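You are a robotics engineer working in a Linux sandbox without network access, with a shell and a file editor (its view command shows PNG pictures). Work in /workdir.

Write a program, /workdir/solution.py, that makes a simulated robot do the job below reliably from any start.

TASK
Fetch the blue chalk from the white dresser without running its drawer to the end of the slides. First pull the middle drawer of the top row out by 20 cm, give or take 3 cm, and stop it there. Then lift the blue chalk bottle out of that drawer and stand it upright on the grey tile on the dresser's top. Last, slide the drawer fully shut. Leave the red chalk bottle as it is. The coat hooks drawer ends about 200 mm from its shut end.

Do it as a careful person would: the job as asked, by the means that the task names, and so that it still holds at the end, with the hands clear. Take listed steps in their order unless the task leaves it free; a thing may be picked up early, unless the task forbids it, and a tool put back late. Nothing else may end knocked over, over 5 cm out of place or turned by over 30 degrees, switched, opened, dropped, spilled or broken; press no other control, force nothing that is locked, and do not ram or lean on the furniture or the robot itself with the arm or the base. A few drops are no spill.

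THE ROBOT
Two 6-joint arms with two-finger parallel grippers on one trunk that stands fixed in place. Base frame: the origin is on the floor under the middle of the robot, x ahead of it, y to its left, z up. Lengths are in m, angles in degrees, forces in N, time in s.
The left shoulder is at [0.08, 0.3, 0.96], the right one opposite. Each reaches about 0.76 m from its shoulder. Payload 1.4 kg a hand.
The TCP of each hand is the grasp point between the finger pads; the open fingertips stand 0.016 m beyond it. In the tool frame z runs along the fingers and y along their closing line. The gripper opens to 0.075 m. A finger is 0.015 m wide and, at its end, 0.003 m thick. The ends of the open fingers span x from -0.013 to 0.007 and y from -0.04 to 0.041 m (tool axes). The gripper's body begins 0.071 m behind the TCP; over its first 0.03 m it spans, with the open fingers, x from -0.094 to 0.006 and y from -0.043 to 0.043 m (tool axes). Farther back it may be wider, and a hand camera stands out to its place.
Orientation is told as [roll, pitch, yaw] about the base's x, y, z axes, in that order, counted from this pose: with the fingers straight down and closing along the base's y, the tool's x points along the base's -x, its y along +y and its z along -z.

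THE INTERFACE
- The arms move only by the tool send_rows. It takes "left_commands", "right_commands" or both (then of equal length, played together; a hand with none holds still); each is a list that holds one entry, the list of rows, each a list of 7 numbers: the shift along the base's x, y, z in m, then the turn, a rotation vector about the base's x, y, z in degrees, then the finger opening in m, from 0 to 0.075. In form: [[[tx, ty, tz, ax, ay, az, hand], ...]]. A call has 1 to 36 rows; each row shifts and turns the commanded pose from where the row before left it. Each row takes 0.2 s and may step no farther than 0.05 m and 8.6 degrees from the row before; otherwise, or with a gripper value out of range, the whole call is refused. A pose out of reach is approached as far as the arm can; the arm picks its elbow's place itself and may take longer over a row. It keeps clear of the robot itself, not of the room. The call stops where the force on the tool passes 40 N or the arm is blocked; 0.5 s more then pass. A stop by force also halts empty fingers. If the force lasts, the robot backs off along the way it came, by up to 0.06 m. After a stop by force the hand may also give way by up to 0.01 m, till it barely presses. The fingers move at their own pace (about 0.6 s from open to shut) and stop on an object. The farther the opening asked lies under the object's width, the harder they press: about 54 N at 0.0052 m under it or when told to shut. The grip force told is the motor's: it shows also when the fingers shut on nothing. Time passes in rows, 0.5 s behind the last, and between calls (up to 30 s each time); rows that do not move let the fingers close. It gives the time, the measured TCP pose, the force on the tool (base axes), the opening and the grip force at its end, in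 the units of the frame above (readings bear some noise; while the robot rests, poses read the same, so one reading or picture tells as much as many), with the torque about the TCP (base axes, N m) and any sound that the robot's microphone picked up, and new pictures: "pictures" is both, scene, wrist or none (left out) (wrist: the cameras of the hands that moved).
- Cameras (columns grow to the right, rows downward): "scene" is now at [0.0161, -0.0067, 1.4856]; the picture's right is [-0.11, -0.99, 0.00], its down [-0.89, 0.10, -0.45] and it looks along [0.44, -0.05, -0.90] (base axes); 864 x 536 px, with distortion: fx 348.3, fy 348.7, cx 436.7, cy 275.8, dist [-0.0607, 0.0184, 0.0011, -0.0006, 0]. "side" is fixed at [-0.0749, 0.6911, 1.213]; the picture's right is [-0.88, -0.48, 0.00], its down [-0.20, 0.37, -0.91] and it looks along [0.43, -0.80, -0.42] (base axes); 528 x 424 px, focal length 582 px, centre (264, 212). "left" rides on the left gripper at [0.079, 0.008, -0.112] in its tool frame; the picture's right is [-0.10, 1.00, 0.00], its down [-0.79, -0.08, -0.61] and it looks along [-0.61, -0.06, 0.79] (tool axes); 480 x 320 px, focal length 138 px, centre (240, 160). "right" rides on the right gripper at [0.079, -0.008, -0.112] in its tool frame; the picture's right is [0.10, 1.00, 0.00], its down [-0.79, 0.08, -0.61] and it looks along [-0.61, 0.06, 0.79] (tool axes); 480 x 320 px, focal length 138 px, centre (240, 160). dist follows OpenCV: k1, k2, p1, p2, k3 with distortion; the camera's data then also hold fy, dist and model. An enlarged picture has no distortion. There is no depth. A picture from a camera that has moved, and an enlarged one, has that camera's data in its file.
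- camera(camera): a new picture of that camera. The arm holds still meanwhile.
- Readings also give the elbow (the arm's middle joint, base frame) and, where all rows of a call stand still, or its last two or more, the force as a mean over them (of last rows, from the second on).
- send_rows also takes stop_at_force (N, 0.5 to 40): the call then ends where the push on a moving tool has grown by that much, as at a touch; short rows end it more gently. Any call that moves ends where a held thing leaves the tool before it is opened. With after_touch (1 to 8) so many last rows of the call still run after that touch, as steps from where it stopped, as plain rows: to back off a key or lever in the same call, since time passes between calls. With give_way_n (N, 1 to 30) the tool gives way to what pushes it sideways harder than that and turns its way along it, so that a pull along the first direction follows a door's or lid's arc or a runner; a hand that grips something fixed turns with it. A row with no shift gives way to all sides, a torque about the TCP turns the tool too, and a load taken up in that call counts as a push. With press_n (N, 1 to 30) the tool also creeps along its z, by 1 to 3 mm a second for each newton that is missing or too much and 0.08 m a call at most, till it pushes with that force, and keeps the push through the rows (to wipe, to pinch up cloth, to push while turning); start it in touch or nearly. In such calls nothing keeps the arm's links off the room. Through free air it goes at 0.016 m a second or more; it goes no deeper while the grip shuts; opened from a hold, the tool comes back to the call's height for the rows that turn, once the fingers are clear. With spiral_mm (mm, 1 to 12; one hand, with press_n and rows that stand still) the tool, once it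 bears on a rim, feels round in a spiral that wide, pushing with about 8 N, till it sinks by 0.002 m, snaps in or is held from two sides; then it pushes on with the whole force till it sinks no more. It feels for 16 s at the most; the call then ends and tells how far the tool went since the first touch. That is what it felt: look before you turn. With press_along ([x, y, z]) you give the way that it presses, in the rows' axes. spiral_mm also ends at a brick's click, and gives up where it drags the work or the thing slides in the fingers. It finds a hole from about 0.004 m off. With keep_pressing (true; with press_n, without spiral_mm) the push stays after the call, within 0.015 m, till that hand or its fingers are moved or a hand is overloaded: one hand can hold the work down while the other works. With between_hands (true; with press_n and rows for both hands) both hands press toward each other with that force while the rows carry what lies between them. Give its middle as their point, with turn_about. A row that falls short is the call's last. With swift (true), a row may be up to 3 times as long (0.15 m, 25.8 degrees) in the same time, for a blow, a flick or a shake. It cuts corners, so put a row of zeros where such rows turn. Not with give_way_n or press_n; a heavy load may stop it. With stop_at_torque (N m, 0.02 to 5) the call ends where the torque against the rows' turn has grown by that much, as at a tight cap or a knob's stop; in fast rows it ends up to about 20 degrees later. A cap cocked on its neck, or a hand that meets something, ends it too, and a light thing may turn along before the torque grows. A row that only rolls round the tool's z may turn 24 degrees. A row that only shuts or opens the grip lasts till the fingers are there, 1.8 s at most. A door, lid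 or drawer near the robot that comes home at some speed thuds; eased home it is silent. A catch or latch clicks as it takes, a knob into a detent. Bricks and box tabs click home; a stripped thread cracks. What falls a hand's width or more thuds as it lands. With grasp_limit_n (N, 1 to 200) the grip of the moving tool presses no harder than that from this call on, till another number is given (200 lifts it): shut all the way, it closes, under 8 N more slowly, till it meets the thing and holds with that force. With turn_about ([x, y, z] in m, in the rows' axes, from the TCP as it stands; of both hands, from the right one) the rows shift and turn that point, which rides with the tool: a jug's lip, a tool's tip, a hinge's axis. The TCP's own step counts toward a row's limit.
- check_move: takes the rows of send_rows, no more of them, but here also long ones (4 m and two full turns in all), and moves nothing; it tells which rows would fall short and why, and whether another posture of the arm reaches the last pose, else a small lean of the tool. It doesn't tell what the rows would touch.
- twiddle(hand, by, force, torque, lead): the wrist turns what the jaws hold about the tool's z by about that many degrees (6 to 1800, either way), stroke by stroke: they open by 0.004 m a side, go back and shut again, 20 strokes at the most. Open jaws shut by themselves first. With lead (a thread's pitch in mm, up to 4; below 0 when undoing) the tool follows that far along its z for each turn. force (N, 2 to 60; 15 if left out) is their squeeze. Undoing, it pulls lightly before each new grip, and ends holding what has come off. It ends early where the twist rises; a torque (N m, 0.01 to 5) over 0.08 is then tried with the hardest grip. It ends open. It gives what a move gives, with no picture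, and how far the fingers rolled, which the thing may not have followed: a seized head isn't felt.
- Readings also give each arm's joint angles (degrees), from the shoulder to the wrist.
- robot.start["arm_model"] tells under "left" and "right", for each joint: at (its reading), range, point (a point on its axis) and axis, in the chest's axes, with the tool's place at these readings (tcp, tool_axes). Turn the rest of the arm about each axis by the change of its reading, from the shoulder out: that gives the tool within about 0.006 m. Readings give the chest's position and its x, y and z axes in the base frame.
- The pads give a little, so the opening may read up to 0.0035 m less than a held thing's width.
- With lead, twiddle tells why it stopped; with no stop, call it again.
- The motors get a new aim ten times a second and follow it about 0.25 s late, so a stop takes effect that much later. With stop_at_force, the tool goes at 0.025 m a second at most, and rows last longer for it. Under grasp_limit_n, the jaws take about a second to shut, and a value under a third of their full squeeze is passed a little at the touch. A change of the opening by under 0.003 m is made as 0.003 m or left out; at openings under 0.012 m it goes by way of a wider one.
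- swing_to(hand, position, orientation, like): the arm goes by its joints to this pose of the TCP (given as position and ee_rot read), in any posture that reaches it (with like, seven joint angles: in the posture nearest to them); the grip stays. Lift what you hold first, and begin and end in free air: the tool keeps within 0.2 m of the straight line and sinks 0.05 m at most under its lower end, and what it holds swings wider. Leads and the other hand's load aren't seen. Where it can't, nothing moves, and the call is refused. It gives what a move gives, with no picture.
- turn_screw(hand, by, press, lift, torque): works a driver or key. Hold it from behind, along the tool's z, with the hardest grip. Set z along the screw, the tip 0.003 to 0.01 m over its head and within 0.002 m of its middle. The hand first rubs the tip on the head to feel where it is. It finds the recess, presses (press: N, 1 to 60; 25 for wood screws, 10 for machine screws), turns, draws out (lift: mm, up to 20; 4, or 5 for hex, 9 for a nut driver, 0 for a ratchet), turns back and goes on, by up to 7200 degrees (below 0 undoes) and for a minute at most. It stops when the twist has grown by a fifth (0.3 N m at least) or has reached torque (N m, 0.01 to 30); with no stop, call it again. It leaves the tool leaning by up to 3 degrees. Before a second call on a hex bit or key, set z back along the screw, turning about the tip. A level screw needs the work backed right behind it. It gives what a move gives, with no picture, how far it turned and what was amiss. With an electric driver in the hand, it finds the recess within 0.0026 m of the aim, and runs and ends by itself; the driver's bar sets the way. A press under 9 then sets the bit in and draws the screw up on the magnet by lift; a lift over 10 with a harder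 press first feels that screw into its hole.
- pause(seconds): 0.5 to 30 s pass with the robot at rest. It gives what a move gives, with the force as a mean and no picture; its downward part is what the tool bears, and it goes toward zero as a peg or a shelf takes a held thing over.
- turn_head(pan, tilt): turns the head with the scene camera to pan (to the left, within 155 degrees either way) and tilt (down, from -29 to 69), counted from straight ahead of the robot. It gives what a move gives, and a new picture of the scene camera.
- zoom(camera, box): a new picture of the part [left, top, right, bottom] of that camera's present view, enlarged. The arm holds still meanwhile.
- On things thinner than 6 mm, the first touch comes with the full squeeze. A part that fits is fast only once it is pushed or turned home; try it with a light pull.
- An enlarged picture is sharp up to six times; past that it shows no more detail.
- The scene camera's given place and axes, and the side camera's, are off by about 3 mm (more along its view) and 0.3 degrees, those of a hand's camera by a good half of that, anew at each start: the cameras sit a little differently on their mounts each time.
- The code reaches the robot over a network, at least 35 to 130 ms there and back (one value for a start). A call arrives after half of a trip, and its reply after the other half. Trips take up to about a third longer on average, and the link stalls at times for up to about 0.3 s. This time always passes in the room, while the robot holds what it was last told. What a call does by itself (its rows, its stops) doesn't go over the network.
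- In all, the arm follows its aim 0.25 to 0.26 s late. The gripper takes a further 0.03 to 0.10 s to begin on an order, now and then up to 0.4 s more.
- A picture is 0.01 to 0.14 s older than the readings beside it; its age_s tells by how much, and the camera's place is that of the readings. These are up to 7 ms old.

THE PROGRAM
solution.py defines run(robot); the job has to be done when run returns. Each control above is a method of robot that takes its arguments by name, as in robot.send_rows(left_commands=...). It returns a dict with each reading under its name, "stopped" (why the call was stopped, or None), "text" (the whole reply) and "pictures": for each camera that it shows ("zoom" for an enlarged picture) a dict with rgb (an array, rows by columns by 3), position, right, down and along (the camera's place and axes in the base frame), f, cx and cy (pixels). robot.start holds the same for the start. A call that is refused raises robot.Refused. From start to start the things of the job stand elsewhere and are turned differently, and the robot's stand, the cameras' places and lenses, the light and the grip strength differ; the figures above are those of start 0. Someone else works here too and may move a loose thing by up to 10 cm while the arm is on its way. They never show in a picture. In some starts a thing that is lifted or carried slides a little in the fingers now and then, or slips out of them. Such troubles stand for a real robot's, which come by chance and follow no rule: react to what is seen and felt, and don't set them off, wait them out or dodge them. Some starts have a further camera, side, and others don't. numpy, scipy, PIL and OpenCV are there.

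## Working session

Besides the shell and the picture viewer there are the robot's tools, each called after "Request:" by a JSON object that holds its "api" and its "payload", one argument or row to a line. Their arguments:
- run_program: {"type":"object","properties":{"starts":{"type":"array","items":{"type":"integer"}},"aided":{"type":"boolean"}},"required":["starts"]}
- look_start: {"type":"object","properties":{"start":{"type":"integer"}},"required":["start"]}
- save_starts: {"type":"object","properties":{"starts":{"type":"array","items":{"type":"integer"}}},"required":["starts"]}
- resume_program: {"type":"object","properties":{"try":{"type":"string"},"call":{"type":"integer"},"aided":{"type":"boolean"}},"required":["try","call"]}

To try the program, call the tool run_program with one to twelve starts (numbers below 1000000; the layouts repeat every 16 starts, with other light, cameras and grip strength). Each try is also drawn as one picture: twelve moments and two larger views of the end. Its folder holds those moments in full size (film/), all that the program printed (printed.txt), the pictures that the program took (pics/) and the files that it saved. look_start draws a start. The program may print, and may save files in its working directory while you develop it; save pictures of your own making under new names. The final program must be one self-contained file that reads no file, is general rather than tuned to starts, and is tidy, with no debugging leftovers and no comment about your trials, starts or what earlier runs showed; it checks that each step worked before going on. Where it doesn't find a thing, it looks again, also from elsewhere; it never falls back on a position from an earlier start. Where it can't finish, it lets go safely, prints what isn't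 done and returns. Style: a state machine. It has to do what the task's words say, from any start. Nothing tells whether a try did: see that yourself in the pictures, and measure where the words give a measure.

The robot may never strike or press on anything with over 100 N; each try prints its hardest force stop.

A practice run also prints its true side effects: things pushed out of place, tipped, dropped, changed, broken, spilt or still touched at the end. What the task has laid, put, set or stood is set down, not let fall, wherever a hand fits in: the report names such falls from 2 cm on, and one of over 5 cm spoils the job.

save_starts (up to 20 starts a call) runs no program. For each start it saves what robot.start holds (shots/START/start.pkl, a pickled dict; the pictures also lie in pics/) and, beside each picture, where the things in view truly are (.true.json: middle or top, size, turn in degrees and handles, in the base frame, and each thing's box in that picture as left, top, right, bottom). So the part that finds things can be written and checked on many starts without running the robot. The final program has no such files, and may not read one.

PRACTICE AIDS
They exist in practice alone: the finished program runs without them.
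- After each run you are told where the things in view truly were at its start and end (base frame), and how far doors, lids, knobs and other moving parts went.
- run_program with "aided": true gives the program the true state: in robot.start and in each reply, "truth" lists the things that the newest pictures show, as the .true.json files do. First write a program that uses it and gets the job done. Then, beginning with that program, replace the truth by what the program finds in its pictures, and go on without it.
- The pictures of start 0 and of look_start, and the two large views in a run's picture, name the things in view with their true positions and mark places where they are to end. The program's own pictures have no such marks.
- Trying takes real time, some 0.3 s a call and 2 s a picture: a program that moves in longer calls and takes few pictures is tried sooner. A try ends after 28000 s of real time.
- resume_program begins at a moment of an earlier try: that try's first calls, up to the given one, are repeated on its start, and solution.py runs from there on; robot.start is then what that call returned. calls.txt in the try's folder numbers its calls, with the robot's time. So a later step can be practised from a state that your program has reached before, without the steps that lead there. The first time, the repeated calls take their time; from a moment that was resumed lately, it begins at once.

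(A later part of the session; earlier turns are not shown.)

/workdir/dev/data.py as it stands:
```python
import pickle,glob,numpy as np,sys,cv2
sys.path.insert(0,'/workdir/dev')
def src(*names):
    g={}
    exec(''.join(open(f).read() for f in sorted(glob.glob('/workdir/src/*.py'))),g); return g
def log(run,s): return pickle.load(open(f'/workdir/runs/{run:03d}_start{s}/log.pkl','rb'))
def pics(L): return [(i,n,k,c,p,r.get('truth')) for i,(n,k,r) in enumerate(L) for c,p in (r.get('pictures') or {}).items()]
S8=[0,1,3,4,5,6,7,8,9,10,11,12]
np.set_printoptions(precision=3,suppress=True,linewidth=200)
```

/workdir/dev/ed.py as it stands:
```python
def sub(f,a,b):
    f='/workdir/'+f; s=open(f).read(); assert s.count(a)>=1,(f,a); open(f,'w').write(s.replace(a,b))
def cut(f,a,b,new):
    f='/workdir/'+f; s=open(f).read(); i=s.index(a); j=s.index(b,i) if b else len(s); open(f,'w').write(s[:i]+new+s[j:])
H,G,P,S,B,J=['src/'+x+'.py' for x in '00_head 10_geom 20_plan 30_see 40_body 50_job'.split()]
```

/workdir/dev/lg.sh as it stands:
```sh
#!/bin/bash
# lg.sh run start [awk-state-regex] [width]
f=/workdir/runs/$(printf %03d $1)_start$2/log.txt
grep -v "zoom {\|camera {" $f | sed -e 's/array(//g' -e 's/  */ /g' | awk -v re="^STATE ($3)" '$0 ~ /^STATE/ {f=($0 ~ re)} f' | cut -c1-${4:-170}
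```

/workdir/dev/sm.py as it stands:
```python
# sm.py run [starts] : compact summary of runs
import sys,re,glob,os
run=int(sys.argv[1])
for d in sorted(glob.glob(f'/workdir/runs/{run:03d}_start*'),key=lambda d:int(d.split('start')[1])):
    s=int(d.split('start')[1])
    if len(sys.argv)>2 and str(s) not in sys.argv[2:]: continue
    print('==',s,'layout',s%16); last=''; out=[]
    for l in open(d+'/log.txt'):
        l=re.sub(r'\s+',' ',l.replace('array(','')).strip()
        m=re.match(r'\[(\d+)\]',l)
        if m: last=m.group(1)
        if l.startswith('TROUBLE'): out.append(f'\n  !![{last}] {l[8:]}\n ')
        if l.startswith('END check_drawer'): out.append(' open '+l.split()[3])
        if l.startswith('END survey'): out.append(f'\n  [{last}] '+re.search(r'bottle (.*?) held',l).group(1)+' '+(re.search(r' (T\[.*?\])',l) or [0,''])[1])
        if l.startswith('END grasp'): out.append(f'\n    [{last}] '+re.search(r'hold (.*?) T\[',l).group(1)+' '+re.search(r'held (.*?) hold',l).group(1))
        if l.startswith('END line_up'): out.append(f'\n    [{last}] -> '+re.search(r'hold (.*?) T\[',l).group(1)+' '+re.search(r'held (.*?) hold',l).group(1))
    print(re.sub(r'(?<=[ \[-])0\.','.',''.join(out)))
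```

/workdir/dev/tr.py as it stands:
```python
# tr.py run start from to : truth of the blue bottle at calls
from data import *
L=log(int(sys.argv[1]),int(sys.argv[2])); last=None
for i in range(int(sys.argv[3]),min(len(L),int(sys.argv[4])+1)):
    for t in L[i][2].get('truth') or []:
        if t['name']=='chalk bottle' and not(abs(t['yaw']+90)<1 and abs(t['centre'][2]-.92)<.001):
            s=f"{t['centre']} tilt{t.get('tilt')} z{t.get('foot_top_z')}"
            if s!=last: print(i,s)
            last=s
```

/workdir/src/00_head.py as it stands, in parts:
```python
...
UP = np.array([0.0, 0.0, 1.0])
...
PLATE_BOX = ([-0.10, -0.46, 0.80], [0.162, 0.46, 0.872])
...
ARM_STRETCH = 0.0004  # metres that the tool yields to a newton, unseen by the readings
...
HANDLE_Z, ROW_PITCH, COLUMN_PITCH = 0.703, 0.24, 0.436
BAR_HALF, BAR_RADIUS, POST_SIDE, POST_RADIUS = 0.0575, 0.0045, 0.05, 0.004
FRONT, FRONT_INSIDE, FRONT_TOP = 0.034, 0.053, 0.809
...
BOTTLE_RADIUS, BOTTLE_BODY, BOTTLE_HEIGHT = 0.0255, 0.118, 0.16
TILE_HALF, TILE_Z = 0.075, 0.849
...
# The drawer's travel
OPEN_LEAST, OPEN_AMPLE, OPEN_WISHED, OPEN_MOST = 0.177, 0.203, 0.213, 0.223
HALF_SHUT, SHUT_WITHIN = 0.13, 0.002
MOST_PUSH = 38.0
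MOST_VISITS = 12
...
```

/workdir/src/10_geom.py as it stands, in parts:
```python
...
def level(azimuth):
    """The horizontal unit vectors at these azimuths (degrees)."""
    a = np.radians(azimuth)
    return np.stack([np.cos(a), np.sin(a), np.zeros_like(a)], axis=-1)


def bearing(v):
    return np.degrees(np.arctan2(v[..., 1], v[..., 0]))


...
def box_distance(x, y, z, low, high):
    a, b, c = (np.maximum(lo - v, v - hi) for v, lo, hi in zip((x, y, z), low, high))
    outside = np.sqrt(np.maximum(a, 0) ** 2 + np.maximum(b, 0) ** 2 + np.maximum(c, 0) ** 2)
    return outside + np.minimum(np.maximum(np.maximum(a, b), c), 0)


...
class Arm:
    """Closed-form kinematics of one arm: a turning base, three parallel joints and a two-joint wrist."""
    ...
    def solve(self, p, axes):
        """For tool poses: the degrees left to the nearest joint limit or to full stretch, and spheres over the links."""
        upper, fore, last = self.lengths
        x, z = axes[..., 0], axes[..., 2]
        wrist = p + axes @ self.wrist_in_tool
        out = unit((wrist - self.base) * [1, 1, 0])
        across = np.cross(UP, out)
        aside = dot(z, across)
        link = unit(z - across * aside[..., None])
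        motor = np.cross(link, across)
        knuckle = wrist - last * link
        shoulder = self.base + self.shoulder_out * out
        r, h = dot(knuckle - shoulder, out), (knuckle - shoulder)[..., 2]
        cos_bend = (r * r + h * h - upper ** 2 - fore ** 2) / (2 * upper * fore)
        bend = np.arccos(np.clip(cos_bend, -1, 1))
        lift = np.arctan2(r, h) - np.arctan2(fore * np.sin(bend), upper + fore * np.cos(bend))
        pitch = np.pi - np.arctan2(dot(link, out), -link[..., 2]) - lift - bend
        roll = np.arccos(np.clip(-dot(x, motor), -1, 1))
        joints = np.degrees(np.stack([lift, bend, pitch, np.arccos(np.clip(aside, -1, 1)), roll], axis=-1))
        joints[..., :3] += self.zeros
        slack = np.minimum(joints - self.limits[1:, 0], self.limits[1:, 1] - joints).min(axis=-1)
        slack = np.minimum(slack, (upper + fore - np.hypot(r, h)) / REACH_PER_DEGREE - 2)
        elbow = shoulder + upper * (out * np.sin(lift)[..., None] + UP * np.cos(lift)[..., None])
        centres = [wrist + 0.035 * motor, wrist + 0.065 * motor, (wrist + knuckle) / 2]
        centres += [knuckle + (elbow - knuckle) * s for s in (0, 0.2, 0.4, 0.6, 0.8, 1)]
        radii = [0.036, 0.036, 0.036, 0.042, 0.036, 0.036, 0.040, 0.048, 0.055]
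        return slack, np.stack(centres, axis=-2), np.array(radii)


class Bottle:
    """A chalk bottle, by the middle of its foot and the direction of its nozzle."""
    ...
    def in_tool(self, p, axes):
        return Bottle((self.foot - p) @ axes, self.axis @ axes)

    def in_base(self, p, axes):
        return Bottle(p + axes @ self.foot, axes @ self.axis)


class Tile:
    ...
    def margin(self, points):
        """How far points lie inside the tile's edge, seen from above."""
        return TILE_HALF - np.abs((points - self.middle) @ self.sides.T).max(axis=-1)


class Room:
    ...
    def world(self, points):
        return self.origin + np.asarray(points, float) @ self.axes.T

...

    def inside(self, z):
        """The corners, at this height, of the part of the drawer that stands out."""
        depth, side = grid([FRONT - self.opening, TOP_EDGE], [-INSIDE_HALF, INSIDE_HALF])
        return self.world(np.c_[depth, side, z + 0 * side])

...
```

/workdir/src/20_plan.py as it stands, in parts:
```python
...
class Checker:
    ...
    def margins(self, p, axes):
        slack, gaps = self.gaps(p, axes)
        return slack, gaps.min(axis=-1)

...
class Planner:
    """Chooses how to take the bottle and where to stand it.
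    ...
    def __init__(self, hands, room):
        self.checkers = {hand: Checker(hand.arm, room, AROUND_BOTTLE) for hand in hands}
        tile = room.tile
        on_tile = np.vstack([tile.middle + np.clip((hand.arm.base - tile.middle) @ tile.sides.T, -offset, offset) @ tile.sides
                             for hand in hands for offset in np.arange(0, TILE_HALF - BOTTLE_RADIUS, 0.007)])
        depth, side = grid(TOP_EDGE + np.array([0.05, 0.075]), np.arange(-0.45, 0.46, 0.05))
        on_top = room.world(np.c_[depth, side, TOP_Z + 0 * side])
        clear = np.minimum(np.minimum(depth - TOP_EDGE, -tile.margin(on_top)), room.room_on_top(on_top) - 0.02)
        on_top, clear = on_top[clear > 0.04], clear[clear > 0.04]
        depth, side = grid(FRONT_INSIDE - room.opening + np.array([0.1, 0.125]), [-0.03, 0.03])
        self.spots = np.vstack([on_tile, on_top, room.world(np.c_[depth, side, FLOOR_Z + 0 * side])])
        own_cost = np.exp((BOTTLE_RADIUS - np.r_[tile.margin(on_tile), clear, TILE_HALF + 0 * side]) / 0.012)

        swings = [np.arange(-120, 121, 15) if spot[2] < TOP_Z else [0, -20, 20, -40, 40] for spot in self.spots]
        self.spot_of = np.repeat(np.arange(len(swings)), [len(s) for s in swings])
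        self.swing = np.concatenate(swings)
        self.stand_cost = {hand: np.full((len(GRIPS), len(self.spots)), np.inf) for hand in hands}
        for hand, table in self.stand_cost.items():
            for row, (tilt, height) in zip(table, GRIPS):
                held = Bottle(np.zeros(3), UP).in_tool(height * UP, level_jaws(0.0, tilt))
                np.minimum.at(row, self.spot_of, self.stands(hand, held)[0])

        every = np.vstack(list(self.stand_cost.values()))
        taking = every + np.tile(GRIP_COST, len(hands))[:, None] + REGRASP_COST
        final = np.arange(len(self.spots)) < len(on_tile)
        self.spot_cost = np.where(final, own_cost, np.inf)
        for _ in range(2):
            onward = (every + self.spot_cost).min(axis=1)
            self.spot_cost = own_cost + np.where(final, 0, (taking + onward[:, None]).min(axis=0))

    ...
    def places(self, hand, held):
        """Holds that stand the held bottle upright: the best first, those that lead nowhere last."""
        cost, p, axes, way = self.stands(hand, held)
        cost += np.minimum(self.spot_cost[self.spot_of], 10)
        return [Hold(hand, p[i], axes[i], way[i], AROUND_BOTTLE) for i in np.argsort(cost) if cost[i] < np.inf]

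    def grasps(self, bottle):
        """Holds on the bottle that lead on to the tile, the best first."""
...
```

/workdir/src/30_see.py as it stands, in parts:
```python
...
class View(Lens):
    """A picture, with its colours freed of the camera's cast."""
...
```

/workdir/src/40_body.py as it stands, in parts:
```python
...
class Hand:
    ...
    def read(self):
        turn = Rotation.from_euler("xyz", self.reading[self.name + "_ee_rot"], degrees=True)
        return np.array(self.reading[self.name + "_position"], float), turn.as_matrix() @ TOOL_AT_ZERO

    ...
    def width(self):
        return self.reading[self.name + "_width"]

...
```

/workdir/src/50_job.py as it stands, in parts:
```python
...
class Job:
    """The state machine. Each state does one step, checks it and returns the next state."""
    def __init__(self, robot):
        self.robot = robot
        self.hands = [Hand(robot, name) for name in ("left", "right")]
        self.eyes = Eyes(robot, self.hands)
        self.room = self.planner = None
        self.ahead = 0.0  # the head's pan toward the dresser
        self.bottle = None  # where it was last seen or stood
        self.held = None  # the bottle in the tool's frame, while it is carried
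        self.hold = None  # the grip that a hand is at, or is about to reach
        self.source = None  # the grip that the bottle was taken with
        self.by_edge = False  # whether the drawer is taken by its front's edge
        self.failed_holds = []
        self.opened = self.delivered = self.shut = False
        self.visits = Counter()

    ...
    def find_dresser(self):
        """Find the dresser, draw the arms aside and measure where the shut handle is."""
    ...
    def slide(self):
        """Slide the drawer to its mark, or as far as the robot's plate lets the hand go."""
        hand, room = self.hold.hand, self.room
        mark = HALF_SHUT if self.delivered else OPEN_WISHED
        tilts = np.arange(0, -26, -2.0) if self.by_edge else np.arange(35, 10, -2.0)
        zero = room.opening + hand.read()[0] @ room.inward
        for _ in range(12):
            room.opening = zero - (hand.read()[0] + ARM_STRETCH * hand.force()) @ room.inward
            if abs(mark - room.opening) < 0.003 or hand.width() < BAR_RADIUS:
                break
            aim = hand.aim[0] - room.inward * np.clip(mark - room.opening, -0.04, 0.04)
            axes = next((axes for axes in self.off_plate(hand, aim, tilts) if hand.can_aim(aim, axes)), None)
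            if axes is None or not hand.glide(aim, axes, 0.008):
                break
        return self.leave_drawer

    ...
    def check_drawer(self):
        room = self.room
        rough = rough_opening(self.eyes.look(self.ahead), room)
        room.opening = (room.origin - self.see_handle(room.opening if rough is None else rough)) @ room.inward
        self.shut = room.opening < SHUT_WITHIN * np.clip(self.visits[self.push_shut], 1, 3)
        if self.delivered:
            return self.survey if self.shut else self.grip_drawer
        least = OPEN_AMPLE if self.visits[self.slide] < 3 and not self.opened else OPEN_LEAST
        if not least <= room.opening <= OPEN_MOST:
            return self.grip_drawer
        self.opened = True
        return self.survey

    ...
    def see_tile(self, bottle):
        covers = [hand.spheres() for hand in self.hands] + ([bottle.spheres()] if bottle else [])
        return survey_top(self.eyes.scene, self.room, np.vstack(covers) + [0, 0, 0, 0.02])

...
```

```bash
cd /workdir; cp -r src dev/src_016; python3 dev/sm.py 16
```

```text
== 2 layout 2
 open .2123
  [49] B[.4188 .0295 .593 ][ . -. 1.] T[.6572 .038 .849 ]
    [67] H right [.419 .029 .705] az98 t65 way30 B[.0992 . .0485][-.892 . -.451]
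    [78] -> H right [.654 .036 .959] az30 t65 way60 B[ .0991 -. .0487][-.91 . -.415]
  [98] B[.6712 .0411 .849 ][ . -. 1.] T[.6572 .038 .849 ] open -.0
  [139] B[.6712 .0412 .849 ][ . -. 1.] T[.6572 .038 .849 ]
== 4 layout 4
 open .2085
  [54] B[.4278 .0105 .593 ][ . -. 1.] T[.6896 .2546 .849 ]
    [72] H left [.428 .01 .692] az-98 t50 way30 B[.0737 . .0678][-.718 -. -.696]
  !![77] carry the left arm was stopped: stopped in row 5 (left hand): the held thing left the tool; the commanded pose is now the measured one
  open .2085
  [89] B[.4377 .0021 .593 ][ . -. 1.] T[.6896 .2546 .849 ]
    [105] H left [.438 .002 .705] az-83 t60 way0 B[ .0958 -. .0588][-.864 . -.503]
    [116] -> H left [.683 .255 .964] az-4 t60 way60 B[ .0959 -. .0638][-.865 . -.503]
  [136] B[.6965 .256 .849 ][ . -. 1.] T[.6896 .2506 .849 ] open -.0001
  [177] B[.6964 .256 .849 ][ . -. 1.] T[.6896 .2546 .849 ]
== 5 layout 5
 open .2073
  [50] B[ .4265 -.0466 .593 ][ . -. 1.] T[ .7104 -.1117 .849 ]
    [68] H left [ .427 -.047 .705] az-98 t60 way60 B[ .0939 -. .0582][-.845 . -.536]
    [79] -> H left [.61 .11 .952] az-19 t61 way60 B[ .0957 -. .0573][-.874 . -.487]
  [100] B[.6297 .1066 .84 ][ . -. 1.] T[ .7104 -.1117 .849 ]
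    [115] H right [.63 .107 .925] az30 t65 way60 B[ .0772 -. .0393][-.884 . -.467]
    [125] -> H right [ .712 -.111 .936] az16 t62 way60 B[ .0776 -. .0391][-.883 . -.469]
  [142] B[ .6996 -.1139 .849 ][-. -. 1.] T[ .7104 -.1117 .849 ] open .0001
  [181] B[ .6995 -.1139 .849 ][-. -. 1.] T[ .7104 -.1117 .849 ]
== 7 layout 7
 open .2094
  [46] B[ .4604 -.0861 .593 ][. . 1.] T[.6739 .0328 .849 ]
    [65] H left [ .46 -.086 .705] az-105 t70 way30 B[ .1034 -. .0417][-.929 . -.371]
    [76] -> H left [.669 .035 .96 ] az-24 t70 way60 B[ .1015 -. .0441][-.937 . -.35 ]
  [101] B[.6809 .0308 .849 ][-. . 1.] T[.6779 .0288 .849 ] open -.0
  [140] B[.6807 .0308 .849 ][-. . 1.] T[.6779 .0288 .849 ]
== 8 layout 8
 open .2063
  [48] B[ .4977 -.0014 .593 ][-. . 1.] T[.6212 .0433 .849 ]
    [69] H left [ .498 -.001 .678] az-52 t40 way60 B[.0522 . .0671][-.56 . -.828]
    [83] -> H left [.616 .242 .925] az-6 t32 way30 B[.0513 . .0678][-.535 . -.845]
  [102] B[.6075 .2419 .84 ][-. -. 1.] T[.6212 .0433 .849 ]
    [114] H left [.608 .242 .912] az-7 t55 way60 B[ .059 -. .0438][-.808 . -.59 ]
    [123] -> H left [.622 .043 .923] az-25 t53 way60 B[.0592 . .0441][-.798 . -.602]
  [142] B[.6215 .0395 .849 ][-. -. 1.] T[.6212 .0433 .849 ] open .0001
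  [183] B[.6214 .0395 .849 ][-. -. 1.] T[.6212 .0433 .849 ]
== 9 layout 9
 open .2091
  [53] B[.5245 .0417 .593 ][-. . 1.] T[.7687 .0218 .849 ]
  !![68] grasp the left hand is held back
  open .2091
  [80] B[.5245 .0416 .593 ][-. . 1.] T[.7687 .0218 .849 ]
    [99] H right [.524 .042 .678] az60 t55 way85 B[.0684 . .0507][-.752 -. -.66 ]
    [113] -> H right [ .627 -.043 .924] az24 t48 way60 B[ .0677 -. .0499][-.742 . -.67 ]
  [137] B[ .6222 -.0435 .84 ][-. -. 1.] T[.7687 .0218 .849 ]
    [152] H left [ .622 -.043 .939] az-30 t75 way85 B[.0958 . .0274][-.959 -. -.283]
    [161] -> H left [.75 .045 .955] az-20 t74 way60 B[.1021 . .0286][-.962 . -.273]
  [181] B[.763 .0416 .849 ][ . -. 1.] T[.7687 .0258 .849 ] open .0001
  [220] B[.763 .0415 .849 ][ . -. 1.] T[.7687 .0258 .849 ]
== 10 layout 10
 open .1989 open .2079
  [89] B[.5128 .3404 .593 ][. . 1.] T[.6584 .5313 .849 ]
    [109] H left [.513 .34 .665] az0 t55 way60 B[.0595 .0005 .041 ][-.819 .001 -.573]
    [125] -> H left [.661 .532 .921] az21 t51 way60 B[.0581 . .0428][-.779 -. -.627]
  [144] B[.6618 .5328 .849 ][. . 1.] T[.6584 .5313 .849 ] open .1267 open .0
  [212] B[.6618 .5328 .849 ][. . 1.] T[.6584 .5313 .849 ]
== 11 layout 11
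 open .2187
  [45] B[ .53 -.0732 .593 ][-. . 1.] T[.6589 .1244 .849 ]
    [61] H left [ .53 -.073 .678] az-60 t40 way60 B[ .0517 -. .0671][-.563 . -.826]
    [72] -> H left [.628 .137 .933] az-16 t33 way60 B[ .0511 -. .0673][-.54 . -.841]
  [90] B[.6241 .1409 .849 ][. . 1.] T[.6589 .1244 .849 ] open -.0002
  [129] B[.6242 .1408 .849 ][. . 1.] T[.6589 .1244 .849 ]
== 12 layout 12
 open .2131
  [46] B[.5245 .076 .593 ][ . -. 1.] T[.653 .2234 .849 ]
    [62] H left [.525 .076 .705] az-60 t60 way0 B[ .0968 -. .0566][-.886 . -.464]
    [73] -> H left [.648 .224 .961] az-7 t62 way60 B[ .0968 -. .0568][-.886 . -.463]
  [90] B[.6636 .2243 .849 ][ . -. 1.] T[.653 .2234 .849 ] open .0
  [129] B[.6637 .2243 .849 ][ . -. 1.] T[.653 .2234 .849 ]
== 14 layout 14
 open .2174
  [44] B[ .4673 -.044 .593 ][ . -. 1.] T[ .7539 -.0844 .849 ]
    [64] H right [ .467 -.044 .705] az98 t65 way0 B[.0974 . .0518][-.887 -. -.461]
    [74] -> H right [ .727 -.117 .961] az15 t64 way60 B[.0992 . .0516][-.901 . -.434]
  [96] B[ .7433 -.1155 .849 ][ . -. 1.] T[ .7499 -.0844 .849 ] open -.0001
  [136] B[ .7433 -.1156 .849 ][ . -. 1.] T[ .7499 -.0844 .849 ]
```

View /workdir/runs/016_start10/film.png

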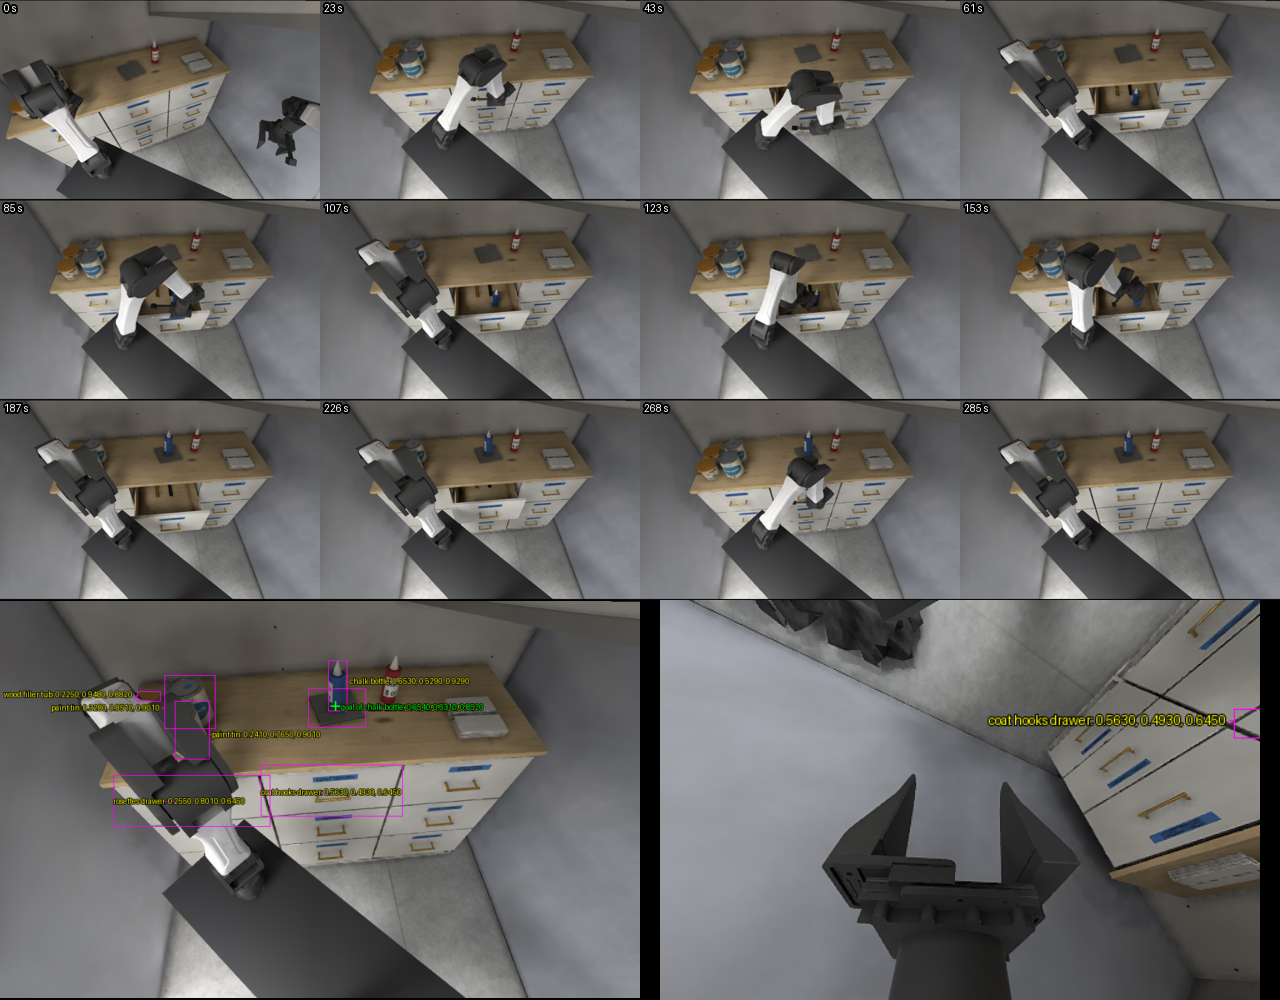

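```bash
cd /workdir; grep -n -B7 -A5 "stopped" runs/016_start10/log.txt | sed -e 's/array(//g' -e 's/  */ /g' | cut -c1-230; echo; dev/lg.sh 16 9 'grasp' 190 | head -24; cd dev; python3 tr.py 16 4 70 90
```

```text
81- [62] t80.5 l n5 d[-11. -11. 0.] a[0. 0. 0.] g0.000 -> [0.3155, 0.2449, 0.7919] [1.6, 1.3, -44.3] lag [-14. -17. -3.] F [6.4, 9.6, 0.1] w 0.0187 51.7 
82- [64] t81.9 l n4 d[-6. -6. 0.] a[0. 0. 0.] g0.000 -> [0.3143, 0.2434, 0.7918] [2.4, 1.3, -44.4] lag [-19. -21. -3.] F [11.0, 11.4, -0.4] w 0.019 52.4 
83- [66] t83.3 l n4 d[-6. -6. 0.] a[0. 0. 0.] g0.000 -> [0.3138, 0.243, 0.7914] [4.1, 1.2, -44.5] lag [-24. -27. -3.] F [13.8, 14.9, 0.0] w 0.0197 52.2 
84- [68] t84.7 l n4 d[-7. -7. 0.] a[0. 0. 0.] g0.000 -> [0.3132, 0.2425, 0.791] [6.0, 1.4, -44.4] lag [-30. -33. -2.] F [15.2, 18.2, -0.5] w 0.0207 52.1 
85- [70] t86.1 l n4 d[-7. -7. 0.] a[0. 0. 0.] g0.000 -> [0.3129, 0.2421, 0.7909] [8.2, 1.5, -44.5] lag [-37. -40. -2.] F [17.9, 19.2, -0.4] w 0.0221 52.2 
86- [72] t87.5 l n4 d[-7. -8. 0.] a[0. 0. 0.] g0.000 -> [0.3124, 0.2415, 0.7911] [10.4, 1.6, -44.5] lag [-44. -47. -2.] F [19.1, 22.6, -1.8] w 0.0235 51.9 
87- [74] t88.9 l n4 d[-8. -8. 0.] a[0. 0. 0.] g0.000 -> [0.312, 0.2407, 0.7916] [13.2, 1.8, -44.5] lag [-52. -54. -3.] F [23.5, 26.1, -1.5] w 0.0252 52.3 
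88: [76] t90.3 l n4 d[-9. -9. 0.] a[0. 0. 0.] g0.000 -> [0.3158, 0.2446, 0.7923] [16.4, 1.9, -44.1] lag [-64. -66. -4.] F [2.8, 3.5, 1.5] w 0.0262 51.9 stopped in row 4 (left hand): the force on the tool passed its limit at 40 N (
89- END slide opening 0.2005 bottle None held None hold H left [0.33 0.253 0.787] az-45 t-0 way0 None err [([-4.2, 4.8, 5.2]), [-1.5, -1.5, 0.1]))]
90-STATE leave_drawer cpu3
91- [77] t93.0 l n11 d[0. 0. 0.] a[-13. 12. -0.] g0.000 -> [0.3159, 0.2447, 0.795] [-0.7, 1.2, -44.4] lag [-0. -0. -3.] F [-1.6, 1.9, 2.4] w 0.018 52.5 ['stops so far: 1, the hardest at 40 N']
92- [78] t94.2 l n1 d[0. 0. 0.] a[0. 0. 0.] g0.069 -> [0.3145, 0.2407, 0.7937] [-1.9, 0.6, -44.5] lag [ 1. 4. -1.] F [-0.6, 0.4, 1.6] w 0.0687 0.0 ['stops so far: 1, the hardest at 40 N']
93- [79] t95.5 l n4 d[0. 0. 9.] a[-0. -0. 0.] g0.069 -> [0.309, 0.2422, 0.7969] [-2.7, 2.0, -44.6] lag [7. 2. 4.] F [0.0, -0.5, -2.2] w 0.0687 0.0 ['stops so far: 1, the hardest at 40 N']

STATE grasp cpu3
 [54] t70.8 l n1 d[0. 0. 0.] a[0. 0. 0.] g0.069 -> [0.2401, 0.4549, 0.9613] [0.4, -9.6, 40.2] lag [ 1. -1. -0.] F [1.3, 0.3, 0.5] w 0.0691 0.0 
 [55] t74.6 l n10 d[ 119. -197. 0.] a[ 20. -22. 2.] g0.069 -> [0.3565, 0.2577, 0.9603] [0.9, -38.8, 41.4] lag [ 3. -0. 1.] F [-2.8, 3.2, -2.8] w 0.0691 0.1 
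 [56] t77.7 l n12 d[ 151. -219. -36.] a[ 24. -27. -3.] g0.069 -> [0.5103, 0.0392, 0.9288] [-0.4, -74.6, 40.4] lag [ 0. -0. -3.] F [0.6, -2.3, 0.8] w 0.0691 0.1 
 [57] t79.6 l n7 d[-10. 6. -69.] a[ 0. -0. 6.] g0.069 -> [0.5027, 0.045, 0.8641] [-1.6, -76.0, 47.0] lag [-2. -0. -8.] F [-2.3, 7.8, 1.6] w 0.0691 0.1 
 [58] t81.0 l n4 d[ -4. 1. -12.] a[-0. 1. 0.] g0.069 -> [0.4992, 0.0455, 0.8531] [-0.9, -75.4, 46.6] lag [-3. 0. -9.] F [1.2, -0.9, 0.2] w 0.0691 0.0 
 [59] t83.0 l n7 d[ -5. 1. -41.] a[-0. 0. 1.] g0.069 -> [0.4931, 0.0475, 0.811] [2.5, -74.8, 43.8] lag [-1. -1. -7.] F [-2.4, 6.8, 2.2] w 0.0691 0.0 
 [60] t84.7 l n5 d[ 8. -12. -22.] a[-0. -1. -1.] g0.069 -> [0.5023, 0.0336, 0.7859] [-1.4, -74.7, 47.0] lag [-2. 1. -5.] F [-1.5, 2.9, 1.4] w 0.0691 0.0 
 SEE match_bottle (B[0.5245 0.0417 0.593 ][-0. 0. 1.], None)
 [62] t86.5 l n5 d[ 3. -7. -19.] a[ 0. 0. -1.] g0.069 -> [0.5051, 0.0269, 0.7673] [0.3, -74.7, 44.2] lag [-2. 1. -4.] F [-5.2, 10.5, 3.0] w 0.0691 0.0 
 [63] t88.1 l n5 d[ -2. -5. -19.] a[ 0. -0. 0.] g0.069 -> [0.503, 0.022, 0.7486] [-1.1, -74.9, 45.8] lag [-2. 0. -5.] F [-2.3, 4.5, 1.7] w 0.0691 0.1 
 [64] t89.3 l n3 d[ 0. -2. -5.] a[0. 0. 0.] g0.069 -> [0.5038, 0.0198, 0.7434] [-0.2, -75.1, 45.1] lag [-2. 1. -5.] F [-1.7, 3.9, 1.7] w 0.0691 0.0 
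 SEE match_bottle (B[0.5245 0.0417 0.593 ][-0. 0. 1.], B[0.519 0.0417 0.5925][-0.004 0.013 1. ])
 ERR [([-1. , -4.9, 2.6]), [ 1.2, -0.4, 1. ]))]
 [66] t90.7 l n3 d[-6. 2. 0.] a[-1. -0. 2.] g0.069 -> [0.4992, 0.0234, 0.7461] [-1.3, -75.1, 47.3] lag [-4. -1. -7.] F [-0.4, 1.7, 1.6] w 0.0691 0.2 
 [67] t91.8 l n6 d[ 6. 6. -21.] a[-1. 0. 0.] g0.069 -> [0.4974, 0.0229, 0.7438] [-1.9, -75.1, 48.1] lag [ 4. 6. -26.] F [-2.3, 0.2, 2.8] w 0.0691 0.0 ['left hand out of reach, approached as 
 [68] t93.4 l n5 d[-8. -7. 19.] a[ 0. -0. -0.] g0.069 -> [0.4923, 0.0241, 0.7469] [-4.7, -75.3, 51.2] lag [ 2. -2. -10.] F [5.4, -3.1, -4.9] w 0.0691 0.1 
TROUBLE grasp the left hand is held back
STATE grasp cpu8
 [81] t114.0 r n1 d[0. 0. 0.] a[0. 0. 0.] g0.069 -> [0.2453, -0.4494, 0.9647] [0.8, -9.5, -38.5] lag [-1. 2. -1.] F [-1.1, 1.4, -1.1] w 0.0694 0.0 
 [82] t116.9 r n10 d[ 93. 187. -23.] a[ 7. -22. 45.] g0.069 -> [0.338, -0.2649, 0.9445] [14.0, -27.8, 1.9] lag [ 0. 4. -4.] F [-0.2, -0.9, 2.1] w 0.0694 0.0 
 [83] t119.9 r n12 d[122. 247. -68.] a[ 10. -29. 60.] g0.069 -> [0.4571, -0.0189, 0.8737] [1.1, -54.8, 72.1] lag [ 3. 5. -1.] F [-4.0, -2.0, 0.8] w 0.0694 0.1 
 [84] t121.7 r n6 d[ 3. 12. -89.] a[ 0. -1. 1.] g0.069 -> [0.4657, -0.0032, 0.7909] [-1.3, -55.6, 76.4] lag [-3. 2. -7.] F [-0.5, 0.4, 2.2] w 0.0694 0.1 
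 SEE match_bottle (B[0.5245 0.0416 0.593 ][-0. 0. 1.], B[0.5189 0.0426 0.5979][-0.024 -0.005 1. ])
70 [0.428, 0.009, 0.673] tilt0 z[0.593, 0.753]
71 [0.43, 0.008, 0.673] tilt0 z[0.593, 0.753]
73 [0.43, 0.009, 0.673] tilt0 z[0.593, 0.753]
74 [0.422, 0.015, 0.676] tilt2 z[0.595, 0.758]
75 [0.424, 0.013, 0.678] tilt2 z[0.597, 0.759]
76 [0.431, 0.008, 0.684] tilt0 z[0.604, 0.765]
77 [0.439, 0.001, 0.673] tilt1 z[0.593, 0.754]
78 [0.438, 0.001, 0.673] tilt0 z[0.593, 0.753]
```

```bash
cd /workdir; grep -h "out of reach\|fall short" runs/016_*/log.txt | sed -e 's/.*\(\[.\(left\|right\) hand out\)/\1/' | cut -c1-260 | sort | uniq -c | sort -rn | head -20; grep -c "out of reach" runs/016_*/log.txt; cd dev; python3 - <<'E'
from data import *
g=src(); globals().update(g)
L=log(16,9)
arm=Arm(L[0][2]['arm_model']['left'],np.array(L[0][2]['chest position']))
print(arm.limits.T)
for i in (64,66,67,68): print(i,L[i][2]['left_joint angles'],L[i][2]['left_elbow'])
print(L[67][2]['text'][-600:])
E
cd ..; for s in 2 5 7 9 10; do echo $s; dev/lg.sh 16 $s 'slide' 190 | grep ' n[0-9]' | sed -e 's/.* d\[/d[/' -e 's/ a\[.*-> / /' -e 's/\] \[.*lag/] lag/' | cut -c1-100|head -9; done
```

```text
      1 ['left hand out of reach, approached as far as the arm can: row 2 (row 2: joint 4 at its end (1 is at the shoulder); short by 0.004 m and 1.0 degrees)']
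runs/016_start10/log.txt:0
runs/016_start11/log.txt:0
runs/016_start12/log.txt:0
runs/016_start14/log.txt:0
runs/016_start2/log.txt:0
runs/016_start4/log.txt:0
runs/016_start5/log.txt:0
runs/016_start7/log.txt:0
runs/016_start8/log.txt:0
runs/016_start9/log.txt:1
[[-148.  -88.    2.  -88.    2. -118.]
 [ 173.  118.  175.   88.  178.  118.]]
64 [48.8, 91.4, 0.0, 24.4, 77.9, 164.6, 104.3] [0.2469, 0.0859, 0.953]
66 [48.9, 93.6, 0.0, 19.8, 84.4, 164.4, 108.8] [0.246, 0.0859, 0.944]
67 [49.1, 95.7, 0.0, 15.9, 86.9, 164.2, 109.8] [0.2449, 0.0861, 0.9341]
68 [49.4, 91.9, 0.0, 23.5, 85.5, 164.3, 112.8] [0.2451, 0.0841, 0.9512]
approached as far as the arm can: row 2 (row 2: joint 4 at its end (1 is at the shoulder); short by 0.004 m and 1.0 degrees)
right_position: [0.2454, -0.4489, 0.9644]
right_ee_rot: [0.9, -9.5, -38.4]
right_force: [-1.8, 0.9, -1.8]
right_ft_torque: [-0.01, -0.01, 0.02]
right_width: 0.0304
right_grip_force: 0.1
right_joint angles: [-39.3, -6.6, 0.0, 113.5, 63.6, 89.0, -0.9]
right_elbow: [0.0523, -0.293, 1.222]
left joints allow a turn about the tool's z of: [0.0, 0.0]
chest position: [-0.0001, -0.0, 0.96]
chest axes: [[1.0, 0.0, 0.0], [0.0, 1.0, 0.0], [0.0, 0.0, 1.0]]
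head pan, tilt: [0.5, 57.1]
2
d[-40. 0. 0.] lag [-29. -6. -5.] F [17.4, 7.8, -5.6] w 0.0096 58.9 
d[-40. 0. 0.] lag [-31. -6. -5.] F [13.9, 3.6, -2.9] w 0.0096 59.1 
d[-40. 0. 0.] lag [-30. -6. -5.] F [14.2, 3.3, -1.4] w 0.0096 58.8 
d[-40. 0. 0.] lag [-28. -6. -5.] F [14.2, 3.5, -1.1] w 0.0096 58.6 
d[-40. 0. 0.] lag [-28. -6. -5.] F [15.0, 2.7, -3.1] w 0.0096 58.9 
d[-40. 0. 0.] lag [-38. -6. -5.] F [12.2, 2.9, -4.6] w 0.0096 59.1 
d[-17. 0. 0.] lag [-41. -6. -4.] F [13.1, 2.5, -2.1] w 0.0096 59.1 
d[-4. 0. 0.] lag [-42. -6. -5.] F [11.5, 0.1, -2.5] w 0.0096 59.1 
5
d[-40. -0. 0.] lag [-31. -4. -5.] F [15.4, 4.9, -3.2] w 0.01 60.5 
d[-40. -0. 0.] lag [-33. -4. -4.] F [14.3, 4.5, -2.8] w 0.01 59.7 
d[-40. -0. 0.] lag [-32. -5. -5.] F [16.5, 4.1, -2.8] w 0.01 59.9 
d[-40. -0. 0.] lag [-31. -5. -5.] F [14.3, 3.4, -2.1] w 0.01 60.0 
d[-40. -0. 0.] lag [-30. -4. -5.] F [13.7, 2.2, -1.5] w 0.01 60.1 
d[-40. -0. 0.] lag [-37. -4. -5.] F [13.5, 2.4, -3.1] w 0.0097 59.9 
d[-17. -0. 0.] lag [-44. -4. -5.] F [12.8, -0.4, -1.4] w 0.0097 59.6 
d[-6. -0. 0.] lag [-47. -3. -5.] F [12.2, -1.5, -0.3] w 0.0097 59.8 
7
d[-40. -0. 0.] lag [-27. -5. -6.] F [16.4, 5.0, -4.1] w 0.0096 54.4 
d[-40. -0. 0.] lag [-29. -5. -5.] F [15.2, 3.8, -4.4] w 0.0096 54.4 
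d[-40. -0. 0.] lag [-28. -5. -5.] F [14.8, 2.7, -3.3] w 0.0096 54.3 
d[-40. -0. 0.] lag [-28. -5. -4.] F [14.0, 1.1, -3.9] w 0.0096 53.8 
d[-40. -0. 0.] lag [-26. -6. -4.] F [14.3, 1.9, -3.8] w 0.0096 53.7 
d[-40. -0. 0.] lag [-25. -6. -4.] F [14.0, 2.0, -3.0] w 0.0096 54.0 
9
d[-40. 0. 0.] lag [-25. -4. -5.] F [11.3, 4.2, 0.5] w 0.0093 53.3 
d[-40. 0. 0.] lag [-25. -4. -4.] F [11.9, 2.9, 0.8] w 0.0093 53.0 
d[-40. 0. 0.] lag [-24. -4. -4.] F [11.1, 2.3, -1.0] w 0.0093 52.9 
d[-40. 0. 0.] lag [-23. -4. -4.] F [11.8, 2.4, -0.1] w 0.0093 52.9 
d[-40. 0. 0.] lag [-22. -4. -3.] F [10.7, 2.2, 0.2] w 0.0093 53.0 
d[-36. 0. 0.] lag [-28. -2. -3.] F [7.9, 0.1, -0.3] w 0.0093 52.9 
d[-5. 0. 0.] lag [-30. -2. -3.] F [9.2, 1.7, -0.6] w 0.0093 52.9 
10
d[-28. -28. 0.] lag [-12. -13. -4.] F [8.0, 7.4, -0.3] w 0.0099 51.7 
d[-28. -28. 0.] lag [-12. -13. -4.] F [7.4, 9.0, -1.0] w 0.0099 51.6 
d[-28. -28. 0.] lag [-10. -12. -4.] F [7.8, 7.8, -3.0] w 0.0099 52.3 
d[-28. -28. 0.] lag [ -9. -12. -4.] F [7.9, 7.0, -0.2] w 0.0099 52.5 
d[-28. -28. 0.] lag [-11. -16. -5.] F [6.6, 7.1, -1.3] w 0.0099 51.9 
d[-27. -27. 0.] lag [-20. -25. -6.] F [5.1, 4.9, -0.4] w 0.0099 51.9 
d[-10. -10. 0.] lag [ -9. -11. -4.] F [8.0, 5.7, 1.4] w 0.018 52.0 
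d[-11. -11. 0.] lag [-14. -17. -3.] F [6.4, 9.6, 0.1] w 0.0187 51.7 
d[-6. -6. 0.] lag [-19. -21. -3.] F [11.0, 11.4, -0.4] w 0.019 52.4 
```

```bash
cd /workdir; python3 - <<'E'
import sys; sys.path.insert(0,'dev')
from ed import *
sub(G,'''        slack = np.minimum(joints - self.limits[1:, 0], self.limits[1:, 1] - joints).min(axis=-1)
        slack = np.minimum(slack, (upper''','''        slack = np.minimum(joints - self.limits[1:, 0], self.limits[1:, 1] - joints)
        slack[..., 2] *= np.clip(bend, 0.3, 1)  # this joint swings widely when the arm is nearly straight
        slack = np.minimum(slack.min(axis=-1), (upper''')
sub(G,'''    def inside(self, z):''','''    def free_travel(self, wished):
        """How far, up to the wished opening, the drawer comes out before its front nears the robot's plate."""
        edge = self.world([(FRONT, side, FRONT_TOP) for side in np.linspace(-COLUMN_PITCH / 2, COLUMN_PITCH / 2, 21)])
        openings = np.linspace(OPEN_LEAST + 0.008, wished, 30)
        gap = box_distance(*np.moveaxis(edge - self.inward * openings[:, None, None], -1, 0), *PLATE_BOX).min(axis=1)
        return openings[gap > 0].max(initial=openings[0])

    def inside(self, z):''')
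cut(J,'''        mark = HALF_SHUT if self.delivered''','''            aim = hand.aim[0] - room.inward''','''        mark = HALF_SHUT if self.delivered else room.free_travel(OPEN_WISHED)
        tilts = np.arange(0, -26, -2.0) if self.by_edge else np.arange(35, 10, -2.0)
        zero = room.opening + hand.read()[0] @ room.inward
        for _ in range(12):
            before, force = room.opening, abs(hand.force() @ room.inward)
            room.opening = zero - (hand.read()[0] + ARM_STRETCH * hand.force()) @ room.inward
            moved = abs(room.opening - before) > 0.01
            stuck = not moved and force > self.drag + STUCK_FORCE
            if moved or stuck:
                self.drag = force
            if stuck or abs(mark - room.opening) < 0.003 or hand.width() < BAR_RADIUS:
                break
''')
sub(J,'''        self.by_edge = False''','''        self.drag = MOST_DRAG  # the force that it takes to slide the drawer
        self.by_edge = False''')
sub(H,'MOST_PUSH = 38.0','MOST_DRAG, STUCK_FORCE, MOST_PUSH = 28.0, 7.0, 38.0')
sub(H,'OPEN_LEAST, OPEN_AMPLE, OPEN_WISHED, OPEN_MOST = 0.177, 0.203, 0.213, 0.223','OPEN_LEAST, OPEN_WISHED, OPEN_MOST = 0.177, 0.213, 0.223')
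sub(J,'least = OPEN_AMPLE if self.visits[self.slide] < 3 and not self.opened else OPEN_LEAST','least = room.free_travel(OPEN_WISHED) - 0.01 if self.visits[self.slide] < 3 and not self.opened else OPEN_LEAST')
sub(G,'OPEN_LEAST + 0.008, wished','OPEN_LEAST + 0.01, wished')
sub(P,'''        own_cost = np.exp((BOTTLE_RADIUS - np.r_[tile.margin(on_tile), clear, TILE_HALF + 0 * side]) / 0.012)
''','''        margin = np.r_[TILE_HALF - np.linalg.norm(on_tile - tile.middle, axis=1), clear, TILE_HALF + 0 * side]
        own_cost = np.exp((BOTTLE_RADIUS - margin) / 0.012)
''')
sub(P,'''        on_tile = np.vstack([tile.middle + np.clip((hand.arm.base - tile.middle) @ tile.sides.T, -offset, offset) @ tile.sides
                             for hand in hands for offset in np.arange(0, TILE_HALF - BOTTLE_RADIUS, 0.007)])
''','''        offsets = np.arange(0, TILE_HALF - BOTTLE_RADIUS, 0.007)
        on_tile = np.vstack([tile.middle + np.outer(offsets, level(bearing(hand.arm.base - tile.middle))) for hand in hands])
''')
E
cat > dev/off.py <<'E'
# offline helpers: rebuild the job's knowledge at the first survey of a logged run
from data import *
import re,types
g=src(); globals().update(g)
def setup(run,s):
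    L=log(run,s); txt=open(f'/workdir/runs/{run:03d}_start{s}/log.txt').read()
    rob=types.SimpleNamespace(start=L[0][2],Refused=Exception); job=Job(rob)
    m=re.search(r'\[(\d+)\][^\n]*\n(?:  SEE[^\n]*\n)*  END survey opening (\S+) bottle B\[(.*?)\]',txt); i=int(m.group(1))
    th=[k for k,(n,_,r) in enumerate(L) if n=='turn_head'][0]
    room=find_dresser(View(L[th][2]['pictures']['scene']))
    o=re.search(r'SEE match_handle \(array\(\[(.*?)\]',txt).group(1); room.origin=np.array([float(x) for x in o.split(',')])*[1,1,0]
    room.opening=float(m.group(2)); job.room=room; job.bottle=Bottle(np.array([float(x) for x in m.group(3).split()]),UP)
    last=[r for n,_,r in L[:i] if n=='send_rows'][-1]
    for h in job.hands: h.reading=last; h.aim=h.read()
    job.eyes.scene=View([r['pictures']['scene'] for n,_,r in L[:i+1] if n in('camera','turn_head')][-1])
    room.tile=job.see_tile(job.bottle)
    return job
def hs(o):
    z=o.axes[:,2]; y=o.axes[:,1]
    return f"{o.hand.name[0]} {o.p.round(3)} az{(np.degrees(np.arctan2(y[1],y[0]))+90)%360-180:.0f} t{np.degrees(np.arctan2(-o.axes[2,0],-z[2])):.0f} way{np.degrees(np.arccos(o.way[2])):.0f}"
def chain(job,b,verbose=True):
    pl=Planner(job.hands,job.room); out=[]
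    for k in range(5):
        gs=pl.grasps(b)
        if not gs: out.append('NOGRASP'); break
        h=gs[0]; sl,gap=pl.checkers[h.hand].margins(h.p,h.axes); held=b.in_tool(h.p,h.axes)
        ps=pl.places(h.hand,held)
        if not ps: out.append('NOPLACE'); break
        q=ps[0]; s2,g2=pl.checkers[h.hand].margins(q.p,q.axes); b=Bottle(held.in_base(q.p,q.axes).foot,UP)
        out.append(f"{hs(h)} ({sl:.0f}°,{gap*1000:.0f}mm) -> {b.foot.round(3)} ({s2:.0f}°,{g2*1000:.0f}mm)")
        if job.room.tile.margin(b.foot)>0 and b.foot[2]>.84: out.append(f'off {np.linalg.norm(b.foot-job.room.tile.middle)*1000:.0f}'); break
    return out
RUNS={0:14,1:14,3:15,6:15,13:15,15:15,**{s:16 for s in (2,4,5,7,8,9,10,11,12,14)}}
E
cd dev; python3 - <<'E'
from off import *
job=setup(16,10); room=job.room; print(room.origin,room.yaw,room.free_travel(.213))
b0=job.bottle; o0=room.opening
for o in (.208,.2,.195,.19):
    room.opening=o; print(o,chain(job,Bottle(b0.foot+room.inward*(o0-o),UP)))
for s in range(16):
    job=setup(RUNS[s],s); print(s,round(job.room.free_travel(.213),3),*chain(job,job.bottle),sep=' | ')
E
```

```text
[0.439 0.363 0.   ] 45.2 0.2076206896551724
0.208 ['l [0.513 0.34  0.665] az0 t55 way60 (27°,4mm) -> [0.658 0.531 0.849] (37°,60mm)', 'off 0']
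0.2 ['l [0.518 0.346 0.665] az0 t60 way60 (19°,6mm) -> [0.658 0.531 0.849] (52°,47mm)', 'off 0']
0.195 ['l [0.522 0.35  0.665] az0 t60 way60 (19°,1mm) -> [0.658 0.531 0.849] (52°,47mm)', 'off 0']
0.19 ['NOGRASP']
0 | 0.213 | r [0.415 0.096 0.665] az75 t45 way30 (53°,20mm) -> [ 0.595 -0.06   0.849] (47°,68mm) | off 0
1 | 0.213 | r [0.525 0.09  0.665] az75 t55 way60 (40°,16mm) -> [ 0.66  -0.204  0.84 ] (66°,61mm) | r [ 0.66  -0.204  0.925] az8 t70 way60 (65°,62mm) -> [ 0.723 -0.034  0.849] (17°,34mm) | off 7
2 | 0.213 | r [0.419 0.03  0.705] az98 t65 way30 (30°,8mm) -> [0.657 0.038 0.849] (21°,74mm) | off 0
3 | 0.213 | l [0.431 0.011 0.678] az-67 t45 way60 (62°,21mm) -> [0.566 0.004 0.84 ] (46°,72mm) | r [0.566 0.004 0.952] az15 t85 way85 (40°,42mm) -> [ 0.765 -0.013  0.849] (3°,25mm) | off 28
4 | 0.213 | l [0.428 0.01  0.692] az-98 t50 way30 (42°,10mm) -> [0.69  0.255 0.849] (21°,96mm) | off 0
5 | 0.213 | l [ 0.426 -0.047  0.705] az-98 t65 way30 (31°,9mm) -> [0.613 0.109 0.84 ] (77°,86mm) | r [0.613 0.109 0.925] az38 t65 way60 (28°,51mm) -> [ 0.71  -0.112  0.849] (35°,47mm) | off 0
6 | 0.213 | l [ 0.358 -0.048  0.692] az-105 t75 way0 (20°,7mm) -> [0.729 0.03  0.849] (20°,36mm) | off 0
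7 | 0.213 | l [ 0.46  -0.086  0.705] az-105 t70 way30 (23°,3mm) -> [0.674 0.033 0.849] (48°,72mm) | off 0
8 | 0.213 | l [ 0.498 -0.001  0.678] az-52 t40 way60 (56°,9mm) -> [0.609 0.049 0.849] (13°,81mm) | off 14
9 | 0.213 | r [0.524 0.042 0.678] az60 t55 way85 (49°,6mm) -> [0.62  0.003 0.84 ] (40°,74mm) | l [0.62  0.003 0.939] az-15 t80 way85 (53°,46mm) -> [0.756 0.027 0.849] (8°,24mm) | off 14
10 | 0.208 | l [0.513 0.34  0.665] az0 t55 way60 (27°,4mm) -> [0.658 0.531 0.849] (37°,60mm) | off 0
11 | 0.213 | l [ 0.53  -0.073  0.665] az-60 t50 way30 (44°,20mm) -> [0.659 0.124 0.849] (35°,69mm) | off 0
12 | 0.213 | l [0.524 0.076 0.705] az-60 t60 way0 (50°,14mm) -> [0.653 0.223 0.849] (76°,111mm) | off 0
13 | 0.213 | r [ 0.359 -0.014  0.705] az52 t-10 way0 (21°,7mm) -> [ 0.404 -0.019  0.593] (27°,20mm) | r [ 0.404 -0.019  0.692] az82 t50 way30 (50°,24mm) -> [ 0.619 -0.05   0.849] (36°,96mm) | off 0
14 | 0.213 | r [ 0.467 -0.044  0.705] az98 t65 way0 (24°,9mm) -> [ 0.73  -0.091  0.849] (9°,74mm) | off 21
15 | 0.213 | l [ 0.451 -0.01   0.678] az-60 t35 way85 (59°,8mm) -> [0.569 0.098 0.84 ] (41°,71mm) | r [0.569 0.098 0.939] az30 t75 way85 (64°,46mm) -> [ 0.733 -0.016  0.849] (12°,36mm) | off 14
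```

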